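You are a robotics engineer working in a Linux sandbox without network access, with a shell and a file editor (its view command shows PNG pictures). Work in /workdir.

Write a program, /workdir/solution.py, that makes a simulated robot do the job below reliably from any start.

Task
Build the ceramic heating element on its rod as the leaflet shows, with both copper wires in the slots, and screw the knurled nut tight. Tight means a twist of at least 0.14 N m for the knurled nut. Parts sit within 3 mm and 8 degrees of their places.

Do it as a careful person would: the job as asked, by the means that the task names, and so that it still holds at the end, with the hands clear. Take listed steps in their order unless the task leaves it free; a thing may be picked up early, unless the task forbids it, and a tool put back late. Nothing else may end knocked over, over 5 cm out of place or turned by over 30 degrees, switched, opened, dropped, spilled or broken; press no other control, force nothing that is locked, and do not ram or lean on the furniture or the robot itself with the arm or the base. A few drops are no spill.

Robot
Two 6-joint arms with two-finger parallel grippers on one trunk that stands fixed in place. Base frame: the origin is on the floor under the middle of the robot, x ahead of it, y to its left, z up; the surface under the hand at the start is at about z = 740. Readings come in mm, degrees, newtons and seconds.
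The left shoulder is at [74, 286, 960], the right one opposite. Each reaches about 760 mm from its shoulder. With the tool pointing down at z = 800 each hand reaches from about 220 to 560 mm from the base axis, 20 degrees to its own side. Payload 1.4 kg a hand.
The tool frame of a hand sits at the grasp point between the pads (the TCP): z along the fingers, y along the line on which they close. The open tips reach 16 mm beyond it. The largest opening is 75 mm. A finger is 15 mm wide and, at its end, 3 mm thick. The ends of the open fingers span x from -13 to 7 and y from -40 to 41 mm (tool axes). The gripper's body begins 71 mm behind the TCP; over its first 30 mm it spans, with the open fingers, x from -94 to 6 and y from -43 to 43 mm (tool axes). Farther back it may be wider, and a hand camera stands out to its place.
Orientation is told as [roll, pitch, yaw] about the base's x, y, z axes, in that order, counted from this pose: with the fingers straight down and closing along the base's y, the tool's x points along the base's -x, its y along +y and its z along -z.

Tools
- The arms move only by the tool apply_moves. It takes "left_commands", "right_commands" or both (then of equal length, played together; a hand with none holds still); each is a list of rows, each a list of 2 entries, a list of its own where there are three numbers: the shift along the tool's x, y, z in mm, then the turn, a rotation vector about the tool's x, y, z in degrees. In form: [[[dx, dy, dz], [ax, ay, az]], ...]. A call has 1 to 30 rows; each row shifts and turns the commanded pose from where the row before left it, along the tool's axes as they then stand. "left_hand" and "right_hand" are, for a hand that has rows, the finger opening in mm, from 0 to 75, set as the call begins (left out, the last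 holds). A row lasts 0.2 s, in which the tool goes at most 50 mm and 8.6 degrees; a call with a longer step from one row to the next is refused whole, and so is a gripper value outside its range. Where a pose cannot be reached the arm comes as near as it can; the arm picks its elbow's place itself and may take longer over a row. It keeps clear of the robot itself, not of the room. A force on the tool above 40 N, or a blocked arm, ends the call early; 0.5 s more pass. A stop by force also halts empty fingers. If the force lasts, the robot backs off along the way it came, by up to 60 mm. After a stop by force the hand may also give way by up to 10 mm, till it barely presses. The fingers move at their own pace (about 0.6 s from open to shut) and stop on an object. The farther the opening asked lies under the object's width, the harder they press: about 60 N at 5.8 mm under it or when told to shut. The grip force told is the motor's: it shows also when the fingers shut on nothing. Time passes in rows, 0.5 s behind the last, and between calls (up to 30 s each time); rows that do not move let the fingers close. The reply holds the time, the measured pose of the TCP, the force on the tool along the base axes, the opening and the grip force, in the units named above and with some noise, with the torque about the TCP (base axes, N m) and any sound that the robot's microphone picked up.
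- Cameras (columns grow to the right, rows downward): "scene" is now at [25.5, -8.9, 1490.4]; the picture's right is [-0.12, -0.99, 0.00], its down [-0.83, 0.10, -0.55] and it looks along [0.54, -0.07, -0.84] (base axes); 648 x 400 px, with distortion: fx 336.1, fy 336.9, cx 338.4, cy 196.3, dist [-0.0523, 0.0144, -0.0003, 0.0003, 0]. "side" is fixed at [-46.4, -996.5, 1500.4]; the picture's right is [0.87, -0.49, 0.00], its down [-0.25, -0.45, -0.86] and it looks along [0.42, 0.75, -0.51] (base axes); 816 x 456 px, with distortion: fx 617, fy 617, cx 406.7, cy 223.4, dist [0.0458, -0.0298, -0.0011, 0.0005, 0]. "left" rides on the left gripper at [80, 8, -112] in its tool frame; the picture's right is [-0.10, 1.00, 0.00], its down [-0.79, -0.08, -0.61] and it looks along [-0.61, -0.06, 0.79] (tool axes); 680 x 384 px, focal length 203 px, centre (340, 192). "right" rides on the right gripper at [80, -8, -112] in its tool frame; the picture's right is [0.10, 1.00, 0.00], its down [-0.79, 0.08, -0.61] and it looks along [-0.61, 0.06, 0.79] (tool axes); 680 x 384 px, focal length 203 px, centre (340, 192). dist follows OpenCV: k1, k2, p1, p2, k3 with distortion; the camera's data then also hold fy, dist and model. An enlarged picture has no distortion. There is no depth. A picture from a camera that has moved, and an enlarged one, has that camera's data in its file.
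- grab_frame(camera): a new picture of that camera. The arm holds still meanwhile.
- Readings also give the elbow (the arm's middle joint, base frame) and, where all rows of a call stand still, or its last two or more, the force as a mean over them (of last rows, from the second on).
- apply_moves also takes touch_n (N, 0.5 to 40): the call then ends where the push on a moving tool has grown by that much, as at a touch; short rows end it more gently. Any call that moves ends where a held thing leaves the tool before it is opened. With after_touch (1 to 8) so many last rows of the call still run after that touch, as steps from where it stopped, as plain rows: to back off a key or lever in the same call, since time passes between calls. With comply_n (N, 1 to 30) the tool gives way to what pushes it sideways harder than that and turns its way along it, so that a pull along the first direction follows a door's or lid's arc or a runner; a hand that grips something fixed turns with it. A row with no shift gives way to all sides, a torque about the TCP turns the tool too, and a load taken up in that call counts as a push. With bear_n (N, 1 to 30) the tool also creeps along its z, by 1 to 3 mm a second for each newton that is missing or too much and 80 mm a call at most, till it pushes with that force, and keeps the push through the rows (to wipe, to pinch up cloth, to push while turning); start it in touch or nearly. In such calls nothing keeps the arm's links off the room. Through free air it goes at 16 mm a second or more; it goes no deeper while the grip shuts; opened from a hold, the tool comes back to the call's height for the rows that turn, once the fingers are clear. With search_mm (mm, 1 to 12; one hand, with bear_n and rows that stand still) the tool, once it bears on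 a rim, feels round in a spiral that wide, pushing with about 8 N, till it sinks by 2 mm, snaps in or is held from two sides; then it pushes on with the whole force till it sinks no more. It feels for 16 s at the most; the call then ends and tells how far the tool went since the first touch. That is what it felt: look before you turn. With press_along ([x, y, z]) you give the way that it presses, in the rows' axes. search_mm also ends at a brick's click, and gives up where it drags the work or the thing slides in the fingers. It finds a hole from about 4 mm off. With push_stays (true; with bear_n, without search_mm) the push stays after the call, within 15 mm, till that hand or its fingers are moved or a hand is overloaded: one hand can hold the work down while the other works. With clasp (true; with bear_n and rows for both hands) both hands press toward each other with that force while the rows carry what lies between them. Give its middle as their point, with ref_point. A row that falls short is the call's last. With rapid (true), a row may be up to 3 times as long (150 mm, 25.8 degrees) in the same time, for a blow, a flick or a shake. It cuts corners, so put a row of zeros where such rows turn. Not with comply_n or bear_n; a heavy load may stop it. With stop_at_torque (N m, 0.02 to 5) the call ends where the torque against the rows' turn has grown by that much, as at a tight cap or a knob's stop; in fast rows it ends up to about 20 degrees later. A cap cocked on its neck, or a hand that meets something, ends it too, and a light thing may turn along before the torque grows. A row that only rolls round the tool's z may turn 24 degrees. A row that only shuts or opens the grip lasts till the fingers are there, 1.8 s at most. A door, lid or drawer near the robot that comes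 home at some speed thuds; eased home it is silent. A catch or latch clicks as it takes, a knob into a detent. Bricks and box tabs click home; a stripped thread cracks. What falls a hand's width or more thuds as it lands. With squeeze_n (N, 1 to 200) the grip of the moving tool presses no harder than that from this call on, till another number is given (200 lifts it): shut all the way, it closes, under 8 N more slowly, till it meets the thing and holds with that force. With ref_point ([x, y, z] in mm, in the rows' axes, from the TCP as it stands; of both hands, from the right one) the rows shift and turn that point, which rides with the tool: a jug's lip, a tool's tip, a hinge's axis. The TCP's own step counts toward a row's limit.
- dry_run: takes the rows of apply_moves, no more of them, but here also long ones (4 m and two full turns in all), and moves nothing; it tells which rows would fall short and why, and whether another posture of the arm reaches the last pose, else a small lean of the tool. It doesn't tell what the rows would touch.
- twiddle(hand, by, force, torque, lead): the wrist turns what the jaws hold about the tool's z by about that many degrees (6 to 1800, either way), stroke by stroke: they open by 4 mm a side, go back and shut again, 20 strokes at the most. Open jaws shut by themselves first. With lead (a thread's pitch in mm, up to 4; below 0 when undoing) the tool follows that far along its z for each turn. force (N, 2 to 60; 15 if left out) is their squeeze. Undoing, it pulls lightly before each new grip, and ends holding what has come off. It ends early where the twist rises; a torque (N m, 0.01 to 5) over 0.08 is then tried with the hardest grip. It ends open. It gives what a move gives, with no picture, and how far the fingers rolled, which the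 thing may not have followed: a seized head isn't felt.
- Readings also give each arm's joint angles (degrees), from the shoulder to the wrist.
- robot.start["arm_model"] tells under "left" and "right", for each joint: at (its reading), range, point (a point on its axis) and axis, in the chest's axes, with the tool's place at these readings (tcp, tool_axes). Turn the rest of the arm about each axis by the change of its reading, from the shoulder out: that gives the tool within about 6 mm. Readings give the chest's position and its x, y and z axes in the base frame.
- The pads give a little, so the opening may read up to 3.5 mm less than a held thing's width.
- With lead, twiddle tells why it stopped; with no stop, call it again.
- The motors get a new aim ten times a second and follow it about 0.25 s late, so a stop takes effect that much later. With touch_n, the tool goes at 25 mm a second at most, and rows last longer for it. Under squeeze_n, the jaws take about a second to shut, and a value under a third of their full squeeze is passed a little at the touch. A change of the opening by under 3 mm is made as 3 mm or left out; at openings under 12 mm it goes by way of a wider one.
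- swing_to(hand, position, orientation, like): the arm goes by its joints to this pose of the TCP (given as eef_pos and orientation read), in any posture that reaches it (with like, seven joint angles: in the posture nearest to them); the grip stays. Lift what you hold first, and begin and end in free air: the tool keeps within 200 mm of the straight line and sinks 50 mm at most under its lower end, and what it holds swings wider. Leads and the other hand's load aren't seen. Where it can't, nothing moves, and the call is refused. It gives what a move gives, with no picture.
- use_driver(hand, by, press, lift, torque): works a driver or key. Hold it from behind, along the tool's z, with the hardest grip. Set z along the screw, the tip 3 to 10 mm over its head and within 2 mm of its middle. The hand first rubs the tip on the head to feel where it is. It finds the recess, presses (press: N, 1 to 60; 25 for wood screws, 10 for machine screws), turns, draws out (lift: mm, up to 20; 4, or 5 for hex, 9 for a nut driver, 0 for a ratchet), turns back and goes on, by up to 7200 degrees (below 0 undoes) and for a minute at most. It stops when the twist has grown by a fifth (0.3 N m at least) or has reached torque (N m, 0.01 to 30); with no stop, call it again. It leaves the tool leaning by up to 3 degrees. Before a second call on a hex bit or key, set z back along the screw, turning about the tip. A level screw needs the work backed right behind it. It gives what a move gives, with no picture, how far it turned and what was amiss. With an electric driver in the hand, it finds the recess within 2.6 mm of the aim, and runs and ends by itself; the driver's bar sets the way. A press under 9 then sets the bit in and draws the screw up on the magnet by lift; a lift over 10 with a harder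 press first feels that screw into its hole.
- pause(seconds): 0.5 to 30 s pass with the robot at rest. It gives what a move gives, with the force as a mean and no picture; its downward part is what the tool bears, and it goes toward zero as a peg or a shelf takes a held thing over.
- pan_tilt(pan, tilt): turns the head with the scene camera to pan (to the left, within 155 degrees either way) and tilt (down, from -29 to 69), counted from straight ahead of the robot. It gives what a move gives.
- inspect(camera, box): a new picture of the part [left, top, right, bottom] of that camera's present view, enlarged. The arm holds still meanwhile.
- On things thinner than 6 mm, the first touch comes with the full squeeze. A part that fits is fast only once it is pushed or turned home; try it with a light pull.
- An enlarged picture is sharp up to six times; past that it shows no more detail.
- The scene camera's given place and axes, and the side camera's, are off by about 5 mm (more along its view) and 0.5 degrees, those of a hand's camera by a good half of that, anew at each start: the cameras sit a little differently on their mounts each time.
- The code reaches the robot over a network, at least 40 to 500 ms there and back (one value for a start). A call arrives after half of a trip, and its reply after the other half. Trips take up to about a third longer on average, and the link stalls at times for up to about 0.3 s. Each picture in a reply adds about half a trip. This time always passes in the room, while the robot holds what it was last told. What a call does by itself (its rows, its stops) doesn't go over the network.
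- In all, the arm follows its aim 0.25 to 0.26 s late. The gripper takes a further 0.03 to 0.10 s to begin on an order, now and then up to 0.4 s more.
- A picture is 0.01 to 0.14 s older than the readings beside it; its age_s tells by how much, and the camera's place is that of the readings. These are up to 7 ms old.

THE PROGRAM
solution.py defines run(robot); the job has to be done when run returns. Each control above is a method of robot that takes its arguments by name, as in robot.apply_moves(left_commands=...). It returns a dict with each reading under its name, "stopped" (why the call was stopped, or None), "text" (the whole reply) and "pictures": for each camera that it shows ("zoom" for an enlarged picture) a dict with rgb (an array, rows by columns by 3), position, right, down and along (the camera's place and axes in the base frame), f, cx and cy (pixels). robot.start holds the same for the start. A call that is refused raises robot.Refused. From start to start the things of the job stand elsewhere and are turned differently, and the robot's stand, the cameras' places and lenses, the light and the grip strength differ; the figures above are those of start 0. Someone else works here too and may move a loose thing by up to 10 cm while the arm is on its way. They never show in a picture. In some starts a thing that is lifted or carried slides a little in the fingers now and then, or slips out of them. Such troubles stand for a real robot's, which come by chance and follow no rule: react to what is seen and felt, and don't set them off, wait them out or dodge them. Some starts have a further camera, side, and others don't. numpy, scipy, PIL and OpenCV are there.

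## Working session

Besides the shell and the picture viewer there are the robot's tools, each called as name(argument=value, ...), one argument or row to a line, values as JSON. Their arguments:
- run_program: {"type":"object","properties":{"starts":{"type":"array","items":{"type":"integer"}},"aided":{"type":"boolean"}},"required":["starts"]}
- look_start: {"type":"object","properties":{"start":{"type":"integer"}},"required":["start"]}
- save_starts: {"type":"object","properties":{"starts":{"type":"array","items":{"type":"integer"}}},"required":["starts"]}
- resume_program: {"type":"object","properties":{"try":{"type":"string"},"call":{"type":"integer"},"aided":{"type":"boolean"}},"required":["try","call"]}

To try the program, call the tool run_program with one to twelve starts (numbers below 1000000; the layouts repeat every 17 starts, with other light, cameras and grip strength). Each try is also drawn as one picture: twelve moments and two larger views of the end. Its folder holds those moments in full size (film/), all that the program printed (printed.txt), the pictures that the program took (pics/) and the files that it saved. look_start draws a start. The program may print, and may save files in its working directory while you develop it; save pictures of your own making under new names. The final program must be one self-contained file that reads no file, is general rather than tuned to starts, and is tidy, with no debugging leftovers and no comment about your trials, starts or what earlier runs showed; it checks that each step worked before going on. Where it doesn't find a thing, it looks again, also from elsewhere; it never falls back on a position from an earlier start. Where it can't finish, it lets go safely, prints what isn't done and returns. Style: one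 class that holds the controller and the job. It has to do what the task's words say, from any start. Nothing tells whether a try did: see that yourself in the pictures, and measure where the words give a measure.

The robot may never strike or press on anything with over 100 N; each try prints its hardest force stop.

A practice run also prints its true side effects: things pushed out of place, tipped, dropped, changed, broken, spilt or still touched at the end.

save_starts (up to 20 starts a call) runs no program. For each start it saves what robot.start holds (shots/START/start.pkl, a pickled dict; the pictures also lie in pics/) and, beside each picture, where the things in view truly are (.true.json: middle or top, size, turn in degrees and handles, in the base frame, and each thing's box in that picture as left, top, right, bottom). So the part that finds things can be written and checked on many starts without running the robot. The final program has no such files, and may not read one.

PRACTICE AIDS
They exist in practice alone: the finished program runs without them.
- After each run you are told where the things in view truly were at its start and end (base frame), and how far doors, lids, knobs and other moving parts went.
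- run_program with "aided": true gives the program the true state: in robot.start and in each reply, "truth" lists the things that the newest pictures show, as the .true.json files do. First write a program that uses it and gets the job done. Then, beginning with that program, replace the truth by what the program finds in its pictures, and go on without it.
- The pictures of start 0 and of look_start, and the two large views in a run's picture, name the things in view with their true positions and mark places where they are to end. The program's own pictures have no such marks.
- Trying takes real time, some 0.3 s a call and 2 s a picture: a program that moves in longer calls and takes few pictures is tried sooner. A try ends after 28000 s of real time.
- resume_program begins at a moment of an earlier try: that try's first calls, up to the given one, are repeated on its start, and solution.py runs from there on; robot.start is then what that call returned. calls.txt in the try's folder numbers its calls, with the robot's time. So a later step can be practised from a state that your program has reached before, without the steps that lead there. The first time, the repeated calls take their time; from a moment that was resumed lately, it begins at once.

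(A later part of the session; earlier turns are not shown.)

```bash
cd /workdir && ls -la . dev && cat mk.sh && cat dev/p1_geom.py dev/p2_arm.py
```

```text
.:
total 80
drwxr-xr-x  7 agent agent  4096 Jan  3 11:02 .
drwxr-xr-x 22 root  root   4096 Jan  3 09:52 ..
drwxr-xr-x  2 agent agent  4096 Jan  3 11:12 dev
-rw-r--r--  1 agent agent    50 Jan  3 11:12 mk.sh
-rw-r--r--  1 agent agent   898 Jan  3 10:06 mos.py
drwxr-xr-x  2 agent agent  4096 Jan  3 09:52 pics
drwxr-xr-x 16 agent agent  4096 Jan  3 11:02 runs
drwxr-xr-x 19 agent agent  4096 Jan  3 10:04 shots
-rw-r--r--  1 agent agent 44397 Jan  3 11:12 solution.py
drwxr-xr-x  3 agent agent  4096 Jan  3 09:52 start0

dev:
total 188
drwxr-xr-x 2 agent agent  4096 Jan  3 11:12 .
drwxr-xr-x 7 agent agent  4096 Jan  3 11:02 ..
-rw-r--r-- 1 agent agent  4425 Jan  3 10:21 base.py
-rw-r--r-- 1 agent agent  2839 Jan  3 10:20 cal.py
-rw-r--r-- 1 agent agent  1014 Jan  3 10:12 e1.py
-rw-r--r-- 1 agent agent   757 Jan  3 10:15 e2.py
-rw-r--r-- 1 agent agent  1015 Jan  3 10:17 e3.py
-rw-r--r-- 1 agent agent  1009 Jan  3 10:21 e4.py
-rw-r--r-- 1 agent agent  1591 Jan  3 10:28 e5.py
-rw-r--r-- 1 agent agent  5808 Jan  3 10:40 e6.py
-rw-r--r-- 1 agent agent  1214 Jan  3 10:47 e7.py
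-rw-r--r-- 1 agent agent  5381 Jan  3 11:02 e8.py
-rw-r--r-- 1 agent agent   721 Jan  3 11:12 e9.py
-rw-r--r-- 1 agent agent  3037 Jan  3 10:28 glue.py
-rw-r--r-- 1 agent agent  1980 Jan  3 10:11 kin.py
-rw-r--r-- 1 agent agent  1581 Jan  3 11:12 lib.py
-rw-r--r-- 1 agent agent   377 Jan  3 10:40 logs.py
-rw-r--r-- 1 agent agent  2011 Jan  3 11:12 p1_geom.py
-rw-r--r-- 1 agent agent  3236 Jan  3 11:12 p2_arm.py
-rw-r--r-- 1 agent agent 13140 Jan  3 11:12 p3_vision.py
-rw-r--r-- 1 agent agent  9712 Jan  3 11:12 p4_control.py
-rw-r--r-- 1 agent agent 10934 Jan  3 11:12 p6_stack.py
-rw-r--r-- 1 agent agent  4643 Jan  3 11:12 spy.py
-rw-r--r-- 1 agent agent  1370 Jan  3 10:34 t1.py
-rw-r--r-- 1 agent agent  1110 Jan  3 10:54 t10.py
-rw-r--r-- 1 agent agent  1405 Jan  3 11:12 t11.py
-rw-r--r-- 1 agent agent   527 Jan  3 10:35 t2.py
-rw-r--r-- 1 agent agent   737 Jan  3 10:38 t3.py
-rw-r--r-- 1 agent agent  1517 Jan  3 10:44 t4.py
-rw-r--r-- 1 agent agent  2821 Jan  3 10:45 t5.py
-rw-r--r-- 1 agent agent   378 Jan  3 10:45 t6.py
-rw-r--r-- 1 agent agent   330 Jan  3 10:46 t7.py
-rw-r--r-- 1 agent agent   829 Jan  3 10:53 t8.py
-rw-r--r-- 1 agent agent  1150 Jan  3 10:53 t9.py
-rw-r--r-- 1 agent agent  8060 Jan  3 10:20 vis0.py
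cat dev/p[0-9]_*.py dev/spy.py "$@" > solution.py
from functools import partial
from itertools import product
from types import SimpleNamespace as Record

import cv2
import numpy as np
from scipy.spatial.transform import Rotation

UP = np.array([0.0, 0.0, 1.0])


# ---------------------------------------------------------------- poses

def turn(degrees):
    """Rotation matrix of a rotation vector in degrees."""
    return cv2.Rodrigues(np.radians(np.asarray(degrees, float)))[0]


def turn_of(matrix):
    """Rotation vector in degrees of a rotation matrix."""
    return Rotation.from_matrix(matrix[:3, :3]).as_rotvec(degrees=True)


def frame(origin=(0, 0, 0), axes=None):
    """4 x 4 pose from a place and a rotation matrix."""
    pose = np.eye(4)
    pose[:3, 3] = origin
    if axes is not None:
        pose[:3, :3] = axes
    return pose


def inverse(pose):
    return frame(-pose[:3, :3].T @ pose[:3, 3], pose[:3, :3].T)


def place(pose, points):
    return np.asarray(points, float) @ pose[:3, :3].T + pose[:3, 3]


def nudged(pose, shift=(0, 0, 0), degrees=(0, 0, 0)):
    """The pose shifted, and turned about its own origin, along the base axes."""
    return frame(pose[:3, 3] + shift, turn(degrees) @ pose[:3, :3])


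def difference(pose, other):
    """Shift and turn (base axes) that lead from `other` to `pose`."""
    return np.r_[pose[:3, 3] - other[:3, 3], turn_of(pose[:3, :3] @ other[:3, :3].T)]


def length(vector):
    return np.linalg.norm(vector, axis=-1)


def unit(vector):
    return vector / np.maximum(length(vector), 1e-9)[..., None]


def angle(a, b):
    return np.degrees(np.arccos(np.clip(unit(a) @ unit(b), -1, 1)))


def swing(a, b):
    """Shortest rotation that takes direction a to direction b."""
    axis = np.cross(a, b)
    if length(axis) < 1e-9:
        axis = np.cross(a, [0.6, 0.8, 0.0])
    return turn(unit(axis) * angle(a, b))


def heading(vector):
    return np.degrees(np.arctan2(vector[1], vector[0]))


def wrapped(degrees, period=360.0):
    return (degrees + period / 2) % period - period / 2


def tool_axes(yaw, lean):
    """Axes of a tool that points down, leaned forward along the heading `yaw`."""
    return turn([0, 0, yaw]) @ turn([0, -lean, 0]) @ np.diag([-1.0, 1.0, -1.0])


def route(corners, pace):
    """Poses along straight lines through `corners`, at most `pace` mm and 8 degrees apart."""
    poses = []
    for start, end in zip(corners, corners[1:]):
        way = difference(end, start)
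        count = int(max(length(way[:3]) / pace, length(way[3:]) / 8)) + 1
        poses += [nudged(start, way[:3] * i / count, way[3:] * i / count) for i in range(1, count + 1)]
    return poses


# ---------------------------------------------------------------- arms

def arm_of(model, chest):
    """Kinematic data, in the base frame, of the joints that can move."""
    limits = np.array(model["range"], float)
    used = limits[:, 1] > limits[:, 0]
    axes = Rotation.from_matrix(np.array(model["tool_axes"]).T).as_matrix()
    return Record(used=used, limits=limits[used], rest=np.array(model["at"])[used],
                  points=place(chest, model["point"])[used],
                  axes=unit(np.array(model["axis"])[used] @ chest[:3, :3].T),
                  tool=chest @ frame(model["tcp"], axes))


def chain(arm, joints):
    """Tool poses, joint axes and joint points for rows of joint angles."""
    joints = np.atleast_2d(joints)
    link = np.tile(np.eye(4), (len(joints), 1, 1))
    axes, points = [], []
    for axis, point, moved in zip(arm.axes, arm.points, np.radians(joints - arm.rest).T):
        axes.append(link[:, :3, :3] @ axis)
        points.append(link[:, :3, :3] @ point + link[:, :3, 3])
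        step = np.tile(np.eye(4), (len(joints), 1, 1))
        step[:, :3, :3] = Rotation.from_rotvec(moved[:, None] * axis).as_matrix()
        step[:, :3, 3] = point - step[:, :3, :3] @ point
        link = link @ step
    return link @ arm.tool, np.stack(axes, 1), np.stack(points, 1)


def solve(arm, poses):
    """Joint angles for each pose, and how many degrees they stay clear of their limits.

    The clearance is negative for a pose that is out of reach.
    """
    poses = np.reshape(poses, (-1, 4, 4))
    wrist = poses[:, :3, 3] - 150 * poses[:, :3, 2] - arm.points[0]
    joints = np.tile([0.0, 25.0, 100.0, 20.0, 90.0, 0.0], (len(poses), 1))
    joints[:, 0] = np.degrees(np.arctan2(wrist[:, 1], wrist[:, 0]))
    for _ in range(20):
        tool, axes, points = chain(arm, joints)
        twist = Rotation.from_matrix(poses[:, :3, :3] @ tool[:, :3, :3].transpose(0, 2, 1))
        error = np.hstack([poses[:, :3, 3] - tool[:, :3, 3], 200 * twist.as_rotvec()])
        if length(error).max() < 0.01:
            break
        slopes = np.dstack([np.cross(axes, tool[:, None, :3, 3] - points), 200 * axes])
        normal = slopes @ slopes.transpose(0, 2, 1) + 20 * np.eye(6)
        step = np.degrees(np.linalg.solve(normal, slopes @ error[..., None])[..., 0])
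        joints += step / np.maximum(1, np.abs(step).max(1, keepdims=True) / 25)
        joints = np.clip(joints, *arm.limits.T)
    low = arm.limits[:, 0] + [0, 0, STRETCHED_ELBOW, 0, 0, 0]
    room = np.minimum(joints - low, arm.limits[:, 1] - joints).min(1)
    return joints, np.where(length(error) < 0.5, room, -99)
```

```bash
cd /workdir && cat dev/p3_vision.py
```

```text
# ---------------------------------------------------------------- shapes

SLOT_HALF_ANGLE = np.radians(15.0)
SLOT_FLOOR = 10.0
ROD_LENGTH = 136.0
ROD_RADIUS = 2.9
WIRE_OFFSET = 13.5
WIRE_RADIUS = 1.57
WIRE_DROP = 33.25
THREAD_LENGTH = 21.4


def solid(profile, rims=None, slots=False, windows=False, at=(0, 0, 0)):
    """A turned body. `profile` holds (radius, z) from top to bottom; `rims` are its sharp edges."""
    return Record(profile=np.array(profile, float), slots=slots, windows=windows,
                  rims=range(len(profile)) if rims is None else rims, at=np.array(at, float))


def kind_of(name, height, radius, body, flips=True):
    """A kind of part. One that `flips` may go on the rod with either face up."""
    return Record(name=name, height=height, radius=radius, model=[body], slots=body.slots, flips=flips)


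SPACER = kind_of("cold spacer", 22, 17.5,
                 solid([(3.5, 11), (17.5, 11), (17.5, -10.4), (3.5, -10.4)], slots=True))
BOBBIN = kind_of("wound bobbin", 28, 17.5,
                 solid([(3.5, 14), (17.5, 14), (17.5, -13.2), (3.5, -13.2)], slots=True, windows=True))
DISC = kind_of("end disc", 12, 17.5,
               solid([(3.5, 6), (13.6, 6), (17.5, 2.1), (17.5, -5.3), (3.5, -5.3)]), False)
WASHER = kind_of("thick washer", 4, 10.0,
                 solid([(3.95, 2), (9.7, 2), (10, 1.7), (10, -1.45), (9.7, -1.75), (3.95, -1.75)], (0, 2, 3)))
NUT = kind_of("knurled nut", 14, 11.8,
              solid([(3.1, 7), (11, 7), (11.8, 6.1), (11.8, -1.9), (11, -2.8), (6.5, -2.8), (6.5, -5.8),
                     (3.1, -5.8)], (0, 1, 2, 3, 6, 7)), False)
ORDER = [SPACER, BOBBIN, BOBBIN, BOBBIN, DISC, WASHER, NUT]


def extent(kind, pose):
    """How far a part in this pose reaches sideways, and up or down, from its middle."""
    cosine = min(1.0, abs(pose[2, 2]))
    sine, half = np.sqrt(1 - cosine ** 2), kind.height / 2
    return np.hypot(kind.radius, half * sine), half * cosine + kind.radius * sine


def head_model(bare):
    """The top `bare` mm of the rod and its wires. The origin is the rod's tip, the wires lie on x."""
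    levels = [0, -1.6, -min(THREAD_LENGTH, bare - 0.1), -bare]
    rod = solid([(0, 0), *zip([1.95] + [ROD_RADIUS] * 3, levels), (0, -bare)],
                (1, 3) if bare > THREAD_LENGTH + 2 else (1,))
    if bare < WIRE_DROP + 10:
        return [rod]
    wire = [(0, -WIRE_DROP), (0.7, -WIRE_DROP), (WIRE_RADIUS, -WIRE_DROP - 1.7), (WIRE_RADIUS, -bare), (0, -bare)]
    return [rod] + [solid(wire, (1,), at=(side * WIRE_OFFSET, 0, 0)) for side in (1, -1)]


def inside(body, points):
    local = points - body.at
    radius, z = np.hypot(local[..., 0], local[..., 1]), local[..., 2]
    wall = body.profile[1:-1][::-1]
    outer = np.interp(z, wall[:, 1] + np.arange(len(wall)) * 1e-6, wall[:, 0])
    hit = (z > wall[0, 1] + 0.05) & (z < wall[-1, 1] - 0.05)
    hit &= (radius < outer - 0.05) & (radius > body.profile[:, 0].min() + 0.05)
    if body.slots:
        beside = np.abs(local[..., 1]) > np.abs(local[..., 0]) * np.tan(SLOT_HALF_ANGLE) + 0.05
        hit &= (radius < SLOT_FLOOR - 0.05) | beside
    return hit


def polar(radius, phi, z):
    return np.array([radius * np.cos(phi), radius * np.sin(phi), z])


def segment(start, end, count):
    """Points and tangents along a straight edge."""
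    share = (np.arange(count)[:, None] + 0.5) / count
    return np.hstack([start + (end - start) * share, np.tile(unit(end - start), (count, 1))])


def arc(radius, z, first, last, count):
    """Points and tangents along a level arc."""
    phi = first + (last - first) * (np.arange(count) + 0.5) / count
    return np.c_[radius * np.cos(phi), radius * np.sin(phi), np.full(count, z), -np.sin(phi), np.cos(phi), 0 * phi]


def fixed_edges(body):
    """The sharp edges of a body."""
    found, half = [], SLOT_HALF_ANGLE
    for radius, z in body.profile[list(body.rims)]:
        if not (body.slots and radius > SLOT_FLOOR):
            found.append(arc(radius, z, 0, 2 * np.pi, max(24, int(6.3 * radius))))
            continue
        for middle in (0, np.pi):
            found.append(arc(radius, z, middle + half, middle + np.pi - half, 45))
            found.append(arc(SLOT_FLOOR, z, middle - half, middle + half, 5))
            found += [segment(polar(SLOT_FLOOR, phi, z), polar(radius, phi, z), 7)
                      for phi in (middle - half, middle + half)]
    radius, top, bottom = body.profile[:, 0].max(), body.profile[0, 1], body.profile[-1, 1]
    if body.slots:
        found += [segment(polar(radius, phi, top), polar(radius, phi, bottom), int(top - bottom))
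                  for phi in (-half, half, np.pi - half, np.pi + half)]
    if body.windows:
        for middle in np.radians([45, 90, 135, 225, 270, 315]):
            found += [segment(polar(radius, phi, 11.25), polar(radius, phi, -11.25), 10)
                      for phi in (middle - 0.12, middle + 0.12)]
            found += [arc(radius, z, middle - 0.08, middle + 0.08, 2) for z in (11.25, -11.25)]
    return np.vstack(found)


def edges(body, eye):
    """Sharp edges and silhouettes of a body as seen from `eye`: rows of point and tangent."""
    if not hasattr(body, "sharp"):
        body.sharp = fixed_edges(body)
    found, eye = [body.sharp], eye - body.at
    for (r1, z1), (r2, z2) in zip(body.profile[1:-2], body.profile[2:-1]):
        if z1 - z2 < 1.2:
            continue
        cosine = (r1 + (r2 - r1) * (eye[2] - z1) / (z2 - z1)) / length(eye[:2])
        for side in (1, -1) if abs(cosine) < 0.98 else ():
            phi = np.arctan2(eye[1], eye[0]) + side * np.arccos(cosine)
            if not (body.slots and abs(np.sin(phi)) < np.sin(SLOT_HALF_ANGLE)):
                found.append(segment(polar(r1, phi, z1), polar(r2, phi, z2), int(np.clip(z1 - z2, 8, 70))))
    return np.vstack(found) + np.r_[body.at, 0, 0, 0]


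# ---------------------------------------------------------------- fitting shapes to pictures

RAY_STEPS = np.array([0.3, 0.7, 1.3, 2, 3, 4.5, 6, 8, 10, 13, 16, 20, 24, 28, 33, 39, 46])
FAINT_EDGE = 0.04
SEEN = 0.42


def view_of(picture):
    left, _, right = np.linalg.svd(np.array([picture["right"], picture["down"], picture["along"]], float))
    rgb = picture["rgb"].astype(np.float32)
    return Record(eye=np.array(picture["position"], float), axes=left @ right, f=picture["f"],
                  centre=np.array([picture["cx"], picture["cy"]]) - 0.5, size=np.array(rgb.shape[1::-1]),
                  rgb=cv2.GaussianBlur(rgb, (0, 0), 0.8), fields={}, screens=[])


def project(view, points):
    local = (points - view.eye) @ view.axes.T
    return view.centre + view.f * local[..., :2] / local[..., 2:]


def ray(view, pixels):
    plane = (np.asarray(pixels, float) - view.centre) / view.f
    return unit(plane @ view.axes[:2] + view.axes[2])


def outline(view, model, pose):
    """The model's edge points that the view shows: their places, pixels and picture normals."""
    eye = place(inverse(pose), view.eye)
    found = np.vstack([edges(body, eye) for body in model])
    sight = found[:, None, :3] + unit(eye - found[:, :3])[:, None] * RAY_STEPS[:, None]
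    hidden = np.any([inside(body, sight).any(1) for body in model], 0)
    for test, where in view.screens:
        hidden |= test(place(inverse(where) @ pose, sight)).any(1)
    points = place(pose, found[:, :3])
    pixels = project(view, points)
    along = unit(project(view, points + 0.05 * found[:, 3:] @ pose[:3, :3].T) - pixels)
    shown = ~hidden & np.all((pixels > 3) & (pixels < view.size - 4), 1)
    return points[shown], pixels[shown], along[shown, ::-1] * [-1, 1]


def nearest_edges(view, pixels, normals, reach):
    """Distance along each normal to the likeliest edge within `reach` pixels, and its weight."""
    steps = np.arange(-reach - 1, reach + 1.01, 0.5)
    colours = 0
    for aside in (-2, 0, 2):
        spots = pixels[:, None] + steps[:, None] * normals[:, None] + aside * normals[:, None, ::-1] * [1, -1]
        colours = colours + cv2.remap(view.rgb, spots.astype(np.float32), None, cv2.INTER_LINEAR,
                                      borderMode=cv2.BORDER_REPLICATE) / 3
    slope = length(colours[:, 2:] - colours[:, :-2]) / (colours.mean((1, 2))[:, None] + 10)
    steps, middle = steps[2:-2], slope[:, 1:-1]
    merit = (middle >= slope[:, :-2]) & (middle > slope[:, 2:])
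    merit = merit * np.sqrt(middle) * np.exp(-(steps / reach) ** 2)
    best, row = merit.argmax(1), np.arange(len(pixels))
    before, peak, after = slope[row, best], slope[row, best + 1], slope[row, best + 2]
    distance = steps[best] + 0.25 * (before - after) / np.minimum(before - 2 * peak + after, -1e-9)
    found = merit.max(1) > 0
    return np.where(found, distance, 0), found * peak ** 2 / (peak ** 2 + FAINT_EDGE ** 2)


def refine(views, model, pose, doubt, reaches=(8, 5, 3, 2, 2, 2)):
    """Fit the pose to the edges in the views. `doubt` (mm, degrees) is how far it may be off."""
    spring, expected = np.diag(10 / np.repeat(doubt, 3) ** 2), pose
    for reach in reaches:
        terms = []
        for view in views:
            points, pixels, normals = outline(view, model, pose)
            if len(points):
                local = (points - view.eye) @ view.axes.T
                depth = local[:, 2:]
                pull = np.hstack([normals, -(normals * local[:, :2]).sum(1, keepdims=True) / depth])
                pull = pull * view.f / depth @ view.axes
                slopes = np.hstack([pull, np.radians(np.cross(points - pose[:3, 3], pull))])
                terms.append((slopes, *nearest_edges(view, pixels, normals, reach)))
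        if sum(len(term[1]) for term in terms) < 20:
            return Record(pose=pose, score=0.0)
        slopes, distance, weight = map(np.concatenate, zip(*terms))
        step, back = np.zeros(6), spring @ difference(expected, pose)
        for slack in reach * np.array([0.8, 0.8, 0.5, 0.5, 0.5, 0.5]):
            trust = weight / (1 + ((distance - slopes @ step) / slack) ** 2) ** 2
            step = np.linalg.solve(slopes.T * trust @ slopes + spring, slopes.T @ (trust * distance) + back)
        pose = nudged(pose, step[:3], step[3:])
    return Record(pose=pose, score=float(np.mean(weight * np.exp(-(distance - slopes @ step) ** 2))))


def edge_field(view, shrink):
    """Strength and doubled direction of the picture's edges, at a reduced size."""
    if shrink not in view.fields:
        level = np.log(view.rgb + 10)
        gx, gy = cv2.Sobel(level, -1, 1, 0) / 8, cv2.Sobel(level, -1, 0, 1) / 8
        xx, yy, xy = (gx * gx).sum(2), (gy * gy).sum(2), (gx * gy).sum(2)
        field = np.dstack([xx - yy, 2 * xy]) / (xx + yy + FAINT_EDGE ** 2)[..., None]
        view.fields[shrink] = cv2.GaussianBlur(field, (0, 0), 0.8 * shrink)[::shrink, ::shrink]
    return view.fields[shrink]


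def sweep(view, model, pose, reach, shrink=2):
    """Slide the model's outline up to `reach` mm across the picture, to where it lies on edges."""
    _, pixels, normals = outline(view, model, pose)
    if len(pixels) < 20:
        return Record(pose=pose, score=0.0)
    margin = int(reach * view.f / length(pose[:3, 3] - view.eye) / shrink) + 1
    cells = np.round(pixels / shrink).astype(int)
    low, high = cells.min(0), cells.max(0) + 1
    pattern = np.zeros((*(high - low)[::-1], 2), np.float32)
    doubled = np.c_[normals[:, 0] ** 2 - normals[:, 1] ** 2, 2 * normals[:, 0] * normals[:, 1]]
    np.add.at(pattern, tuple((cells - low).T[::-1]), doubled / len(cells))
    field = np.pad(edge_field(view, shrink), ((margin, margin), (margin, margin), (0, 0)))
    window = field[low[1]:high[1] + 2 * margin, low[0]:high[0] + 2 * margin]
    _, score, _, at = cv2.minMaxLoc(cv2.matchTemplate(window, pattern, cv2.TM_CCORR))
    aim = ray(view, project(view, pose[:3, 3]) + (np.array(at) - margin) * shrink)
    about_eye = frame(view.eye, swing(pose[:3, 3] - view.eye, aim)) @ frame(-view.eye)
    return Record(pose=about_eye @ pose, score=score)


def locate(views, model, guesses, reach, doubt, tries=3):
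    """Best fit of the model within `reach` mm of any of the guessed poses."""
    view, swept = views[0], []
    for guess in guesses:
        sight = guess[:3, 3] - view.eye
        count = int(reach / length(sight) / 0.04 + 0.5)
        swept += [sweep(view, model, nudged(guess, sight * 0.04 * k), reach) for k in range(-min(count, 3), min(count, 3) + 1)]
    swept.sort(key=lambda fit: -fit.score)
    return max((refine(views, model, fit.pose, doubt) for fit in swept[:tries]), key=lambda fit: fit.score)


def score_of(fit):
    return fit.score


def keep_turn(kind, pose, earlier):
    """A round part's turn about its axis cannot be seen: it keeps the one it had."""
    if kind.slots:
        return pose
    return frame(pose[:3, 3], swing(earlier[:3, 2], pose[:3, 2]) @ earlier[:3, :3])


def slid_onto(head, eye, point, share):
    """The head moved along the line of sight, by `share` of the way that puts `point` on its axis."""
    sight = unit(head[:3, 3] - eye)
    across = sight - head[:3, 2] * (sight @ head[:3, 2])
    return nudged(head, share * sight * ((point - head[:3, 3]) @ across) / (across @ across))
```

```bash
cd /workdir && cat dev/p4_control.py
```

```text
# ---------------------------------------------------------------- the robot and the kit, in mm and degrees

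HANDS = ("left", "right")
SIDE = {"left": 1, "right": -1}
STRETCHED_ELBOW = 25.0
TREMBLE = np.array([0.9, 2.0, -1.8, 1.8, 1.3, 1.0])
SHOULDER_PLAY = 1.1
SAG_LIMIT = np.array([8.0, 8.0, 14.0, 2.5, 2.5, 2.5])
HEAD_HEIGHT = 162.0
BOARD = np.array([270.0, 130.0, 12.0])

# Balls that fill one finger and the gripper's body: x, y (of a finger: beyond its pad), z, radius.
FINGER = np.array([(6, 1.5, 15, 1.4), (-4, 1.5, 15, 1.4), (4, 3, 3, 3), (-14, 3, 3, 3), (2, 6, -12, 5),
                   (-26, 6, -12, 5), (-1, 10, -30, 9), (-40, 10, -30, 9), (-5, 14, -55, 13), (-80, 14, -55, 13)])
BODY = np.array([(x, y, -86, 17) for x in (-80, -44, -8) for y in (-29, 0, 29)]
                + [(-44, 0, -125, 34), (-44, 0, -175, 36), (-44, 0, -225, 45),
                   (10, 0, -122, 6), (35, 0, -122, 6), (60, 0, -122, 6), (85, 0, -119, 20)])
GRIP_POINTS = [(3, 0, 10), (4, 0, 12), (5, 0, 14)]
GRIP_FORCE = 22.0


def other(hand):
    return HANDS[hand == "left"]


class Job:
    """Drives the robot and builds the heating element."""

    def __init__(self, robot):
        self.robot = robot
        self.readings = start = robot.start
        chest = frame(start["chest position"], np.array(start["chest axes"]).T)
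        self.arms = {hand: arm_of(start["arm_model"][hand], chest) for hand in HANDS}
        self.aim = {hand: self.tool(hand) for hand in HANDS}
        self.sag = {hand: np.zeros(6) for hand in HANDS}
        self.lenses = {name: view_of(start["pictures"][name]) for name in ("scene", *HANDS)}
        self.mounts = {hand: inverse(self.tool(hand)) @ frame(self.lenses[hand].eye, self.lenses[hand].axes.T)
                       for hand in HANDS}
        self.head = None
        self.loose = []
        self.posts = []
        self.stacked = 0
        self.load = None

    # ------------------------------------------------------------ readings and motion

    def call(self, control, **arguments):
        reply = getattr(self.robot, control)(**arguments)
        if "left_eef_pos" in reply:
            self.readings = reply
        return reply

    def tool(self, hand):
        """The tool's pose as it is read."""
        axes = Rotation.from_euler("xyz", self.readings[hand + "_orientation"], degrees=True).as_matrix()
        return frame(self.readings[hand + "_eef_pos"], axes @ tool_axes(0, 0))

    def gap(self, hand):
        return self.readings[hand + "_finger_gap"]

    def follow(self, hand, poses, opening=None, **options):
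        """Lead the commanded pose through `poses`, one a row. False if the arm was stopped."""
        if opening is not None:
            options[hand + "_hand"] = float(opening)
        for first in range(0, len(poses), 30):
            rows = []
            for pose in poses[first:first + 30]:
                step = inverse(self.aim[hand]) @ pose
                rows.append([step[:3, 3].tolist(), turn_of(step).tolist()])
                self.aim[hand] = pose
            if self.call("apply_moves", **{hand + "_commands": rows}, **options)["stopped"]:
                self.aim[hand] = self.tool(hand)
                return False
        return True

    def move(self, hand, *poses, pace=35.0, **options):
        """Go along straight lines through `poses`, at `pace` mm a row."""
        return self.follow(hand, route([self.aim[hand], *poses], pace), **options)

    def ease(self, hand, pose, rows=14):
        """Go a short way while the joints tremble less and less, which undoes their friction."""
        arm = self.arms[hand]
        start, end = solve(arm, [self.aim[hand], pose])[0]
        count = np.arange(rows + 1)[:, None]
        middle = end + (start - end) * np.maximum(0, 1 - (count + 1) / 3)
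        self.follow(hand, chain(arm, middle + TREMBLE * (1 - count / rows) * (-1) ** count)[0])

    def approach(self, hand, pose, gain=0.7):
        """One eased step that brings the read pose to `pose`, allowing for the arm's sag."""
        sag = self.sag[hand]
        target = nudged(pose, -sag[:3], -sag[3:])
        way = difference(target, self.aim[hand])
        if length(way[:3]) > 20 or length(way[3:]) > 5:
            self.move(hand, target, pace=12)
        self.ease(hand, target)
        error = difference(self.tool(hand), pose)
        sag[:] = np.clip(sag + gain * error, -SAG_LIMIT, SAG_LIMIT)
        return error

    def settle(self, hand, pose, level, height):
        """Bring the read pose to within about `level` mm sideways and `height` mm in height of `pose`."""
        for attempt in range(7):
            error = self.approach(hand, pose, 0.6)
            slack = 1 + 0.15 * attempt
            if length(error[:2]) < level * slack and abs(error[2]) < height * slack:
                return True
        return False

    def dip(self, hand, depth, play=SHOULDER_PLAY):
        """Lower the tool by the shoulder alone: the other joints' friction then keeps it from swerving."""
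        arm = self.arms[hand]
        joints = np.tile(solve(arm, self.aim[hand])[0], (6, 1))
        radius = length((self.aim[hand][:3, 3] - chain(arm, joints[0])[2][0, 1])[:2])
        joints[:, 1] += np.linspace(0.7 * play, play + np.degrees(depth / radius), len(joints))
        self.follow(hand, chain(arm, joints)[0])

    def fingers(self, hand, opening, **options):
        self.follow(hand, [self.aim[hand]], opening, **options)

    def look(self, camera, middle, span):
        """An enlarged picture that shows `span` mm from top to bottom round the point `middle`."""
        lens = self.lenses[camera]
        if camera in HANDS:
            pose = self.tool(camera) @ self.mounts[camera]
            lens.eye, lens.axes = pose[:3, 3], pose[:3, :3].T
        depth = (middle - lens.eye) @ lens.axes[2]
        stretch = length(middle - lens.eye) / depth
        half = lens.size / 2 * np.clip(span * stretch * lens.f / depth / lens.size[1], 1 / 6, 1)
        centre = np.clip(project(lens, middle), half, lens.size - half)
        reply = self.call("inspect", camera=camera, box=np.r_[centre - half, centre + half].tolist())
        return view_of(reply["pictures"]["zoom"])

    # ------------------------------------------------------------ keeping clear of things

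    def bare_rod(self):
        """How much of the rod stands free above the parts that are on it."""
        return ROD_LENGTH - sum(kind.height for kind in ORDER[:self.stacked])

    def distances(self, points, ignore=None):
        """Rough distance of each point from the table and from what stands on it."""
        local = place(inverse(self.head), points)
        height = local[..., 2] + HEAD_HEIGHT
        over_board = np.max([np.abs(local[..., 0]) - BOARD[0], np.abs(local[..., 1]) - BOARD[1], height], 0)
        found = [height + BOARD[2], over_board]
        tip = self.head[:3, 3]
        columns = [(tip, 4, 0), (tip, 18, -min(WIRE_DROP, self.bare_rod())), (tip, 44, -ROD_LENGTH)]
        columns += [(post, 12, 0) for post in self.posts]
        for part in self.loose:
            if part is not ignore:
                wide, high = extent(part.kind, part.pose)
                columns.append((part.pose[:3, 3], wide, high))
        for middle, radius, top in columns:
            found.append(np.maximum(length(points[..., :2] - middle[:2]) - radius, points[..., 2] - middle[2] - top))
        return np.min(found, 0)

    def clearance(self, poses, opening, ignore=None):
        """For each tool pose the room round the fingers' ends, and round the rest of the gripper."""
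        poses = np.reshape(poses, (-1, 4, 4))
        fingers = [(FINGER + [0, opening / 2, 0, 0]) * [1, side, 1, 1] for side in (1, -1)]
        balls = np.vstack([*fingers, BODY])
        points = balls[:, :3] @ poses[:, :3, :3].transpose(0, 2, 1) + poses[:, None, :3, 3]
        room = self.distances(points, ignore) - balls[:, 3]
        return room[:, balls[:, 2] > 0].min(1), room[:, balls[:, 2] <= 0].min(1)

    def rest_pose(self, hand):
        """A pose beside the robot that leaves the table in the scene camera's sight."""
        return frame(self.arms[hand].points[0] + [170, 170 * SIDE[hand], 80], tool_axes(20 * SIDE[hand], 15))

    def raised(self, hand, pose, height):
        """The pose lifted to `height`, and drawn in toward the arm as far as its reach demands."""
        inward = unit((self.arms[hand].points[0] - pose[:3, 3]) * [1, 1, 0])
        lift = max(0.0, height - pose[2, 3]) * UP
        options = [nudged(pose, lift + inward * back) for back in range(0, 200, 10)]
        return options[np.argmax(solve(self.arms[hand], options)[1] > 3)]

    def travel(self, hand, goal, opening=None):
        """Go from one free pose to another, over what lies between them."""
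        start, arm, tip = self.aim[hand], self.arms[hand], self.head[2, 3]
        ways = [[self.raised(hand, start, height), self.raised(hand, goal, height)] for height in (tip - 70, tip + 65)]
        outward = heading(self.head[:3, 3] - arm.points[0])
        near = frame(arm.points[0] * [1, 1, 0] + polar(340, np.radians(outward / 2), tip + 70), tool_axes(outward / 2, 35))
        ways.append([ways[1][0], near, ways[1][1]])
        for way in ways:
            poses = route(way, 15)
            if solve(arm, poses)[1].min() > 0 and np.min(self.clearance(poses, 75)) > 35:
                break
        return self.move(hand, *way, goal, opening=opening)

    def park(self, hand):
        if length(difference(self.aim[hand], self.rest_pose(hand))[:3]) > 1:
            if self.head is None:
                self.move(hand, self.rest_pose(hand))
            else:
                self.travel(hand, self.rest_pose(hand))
```

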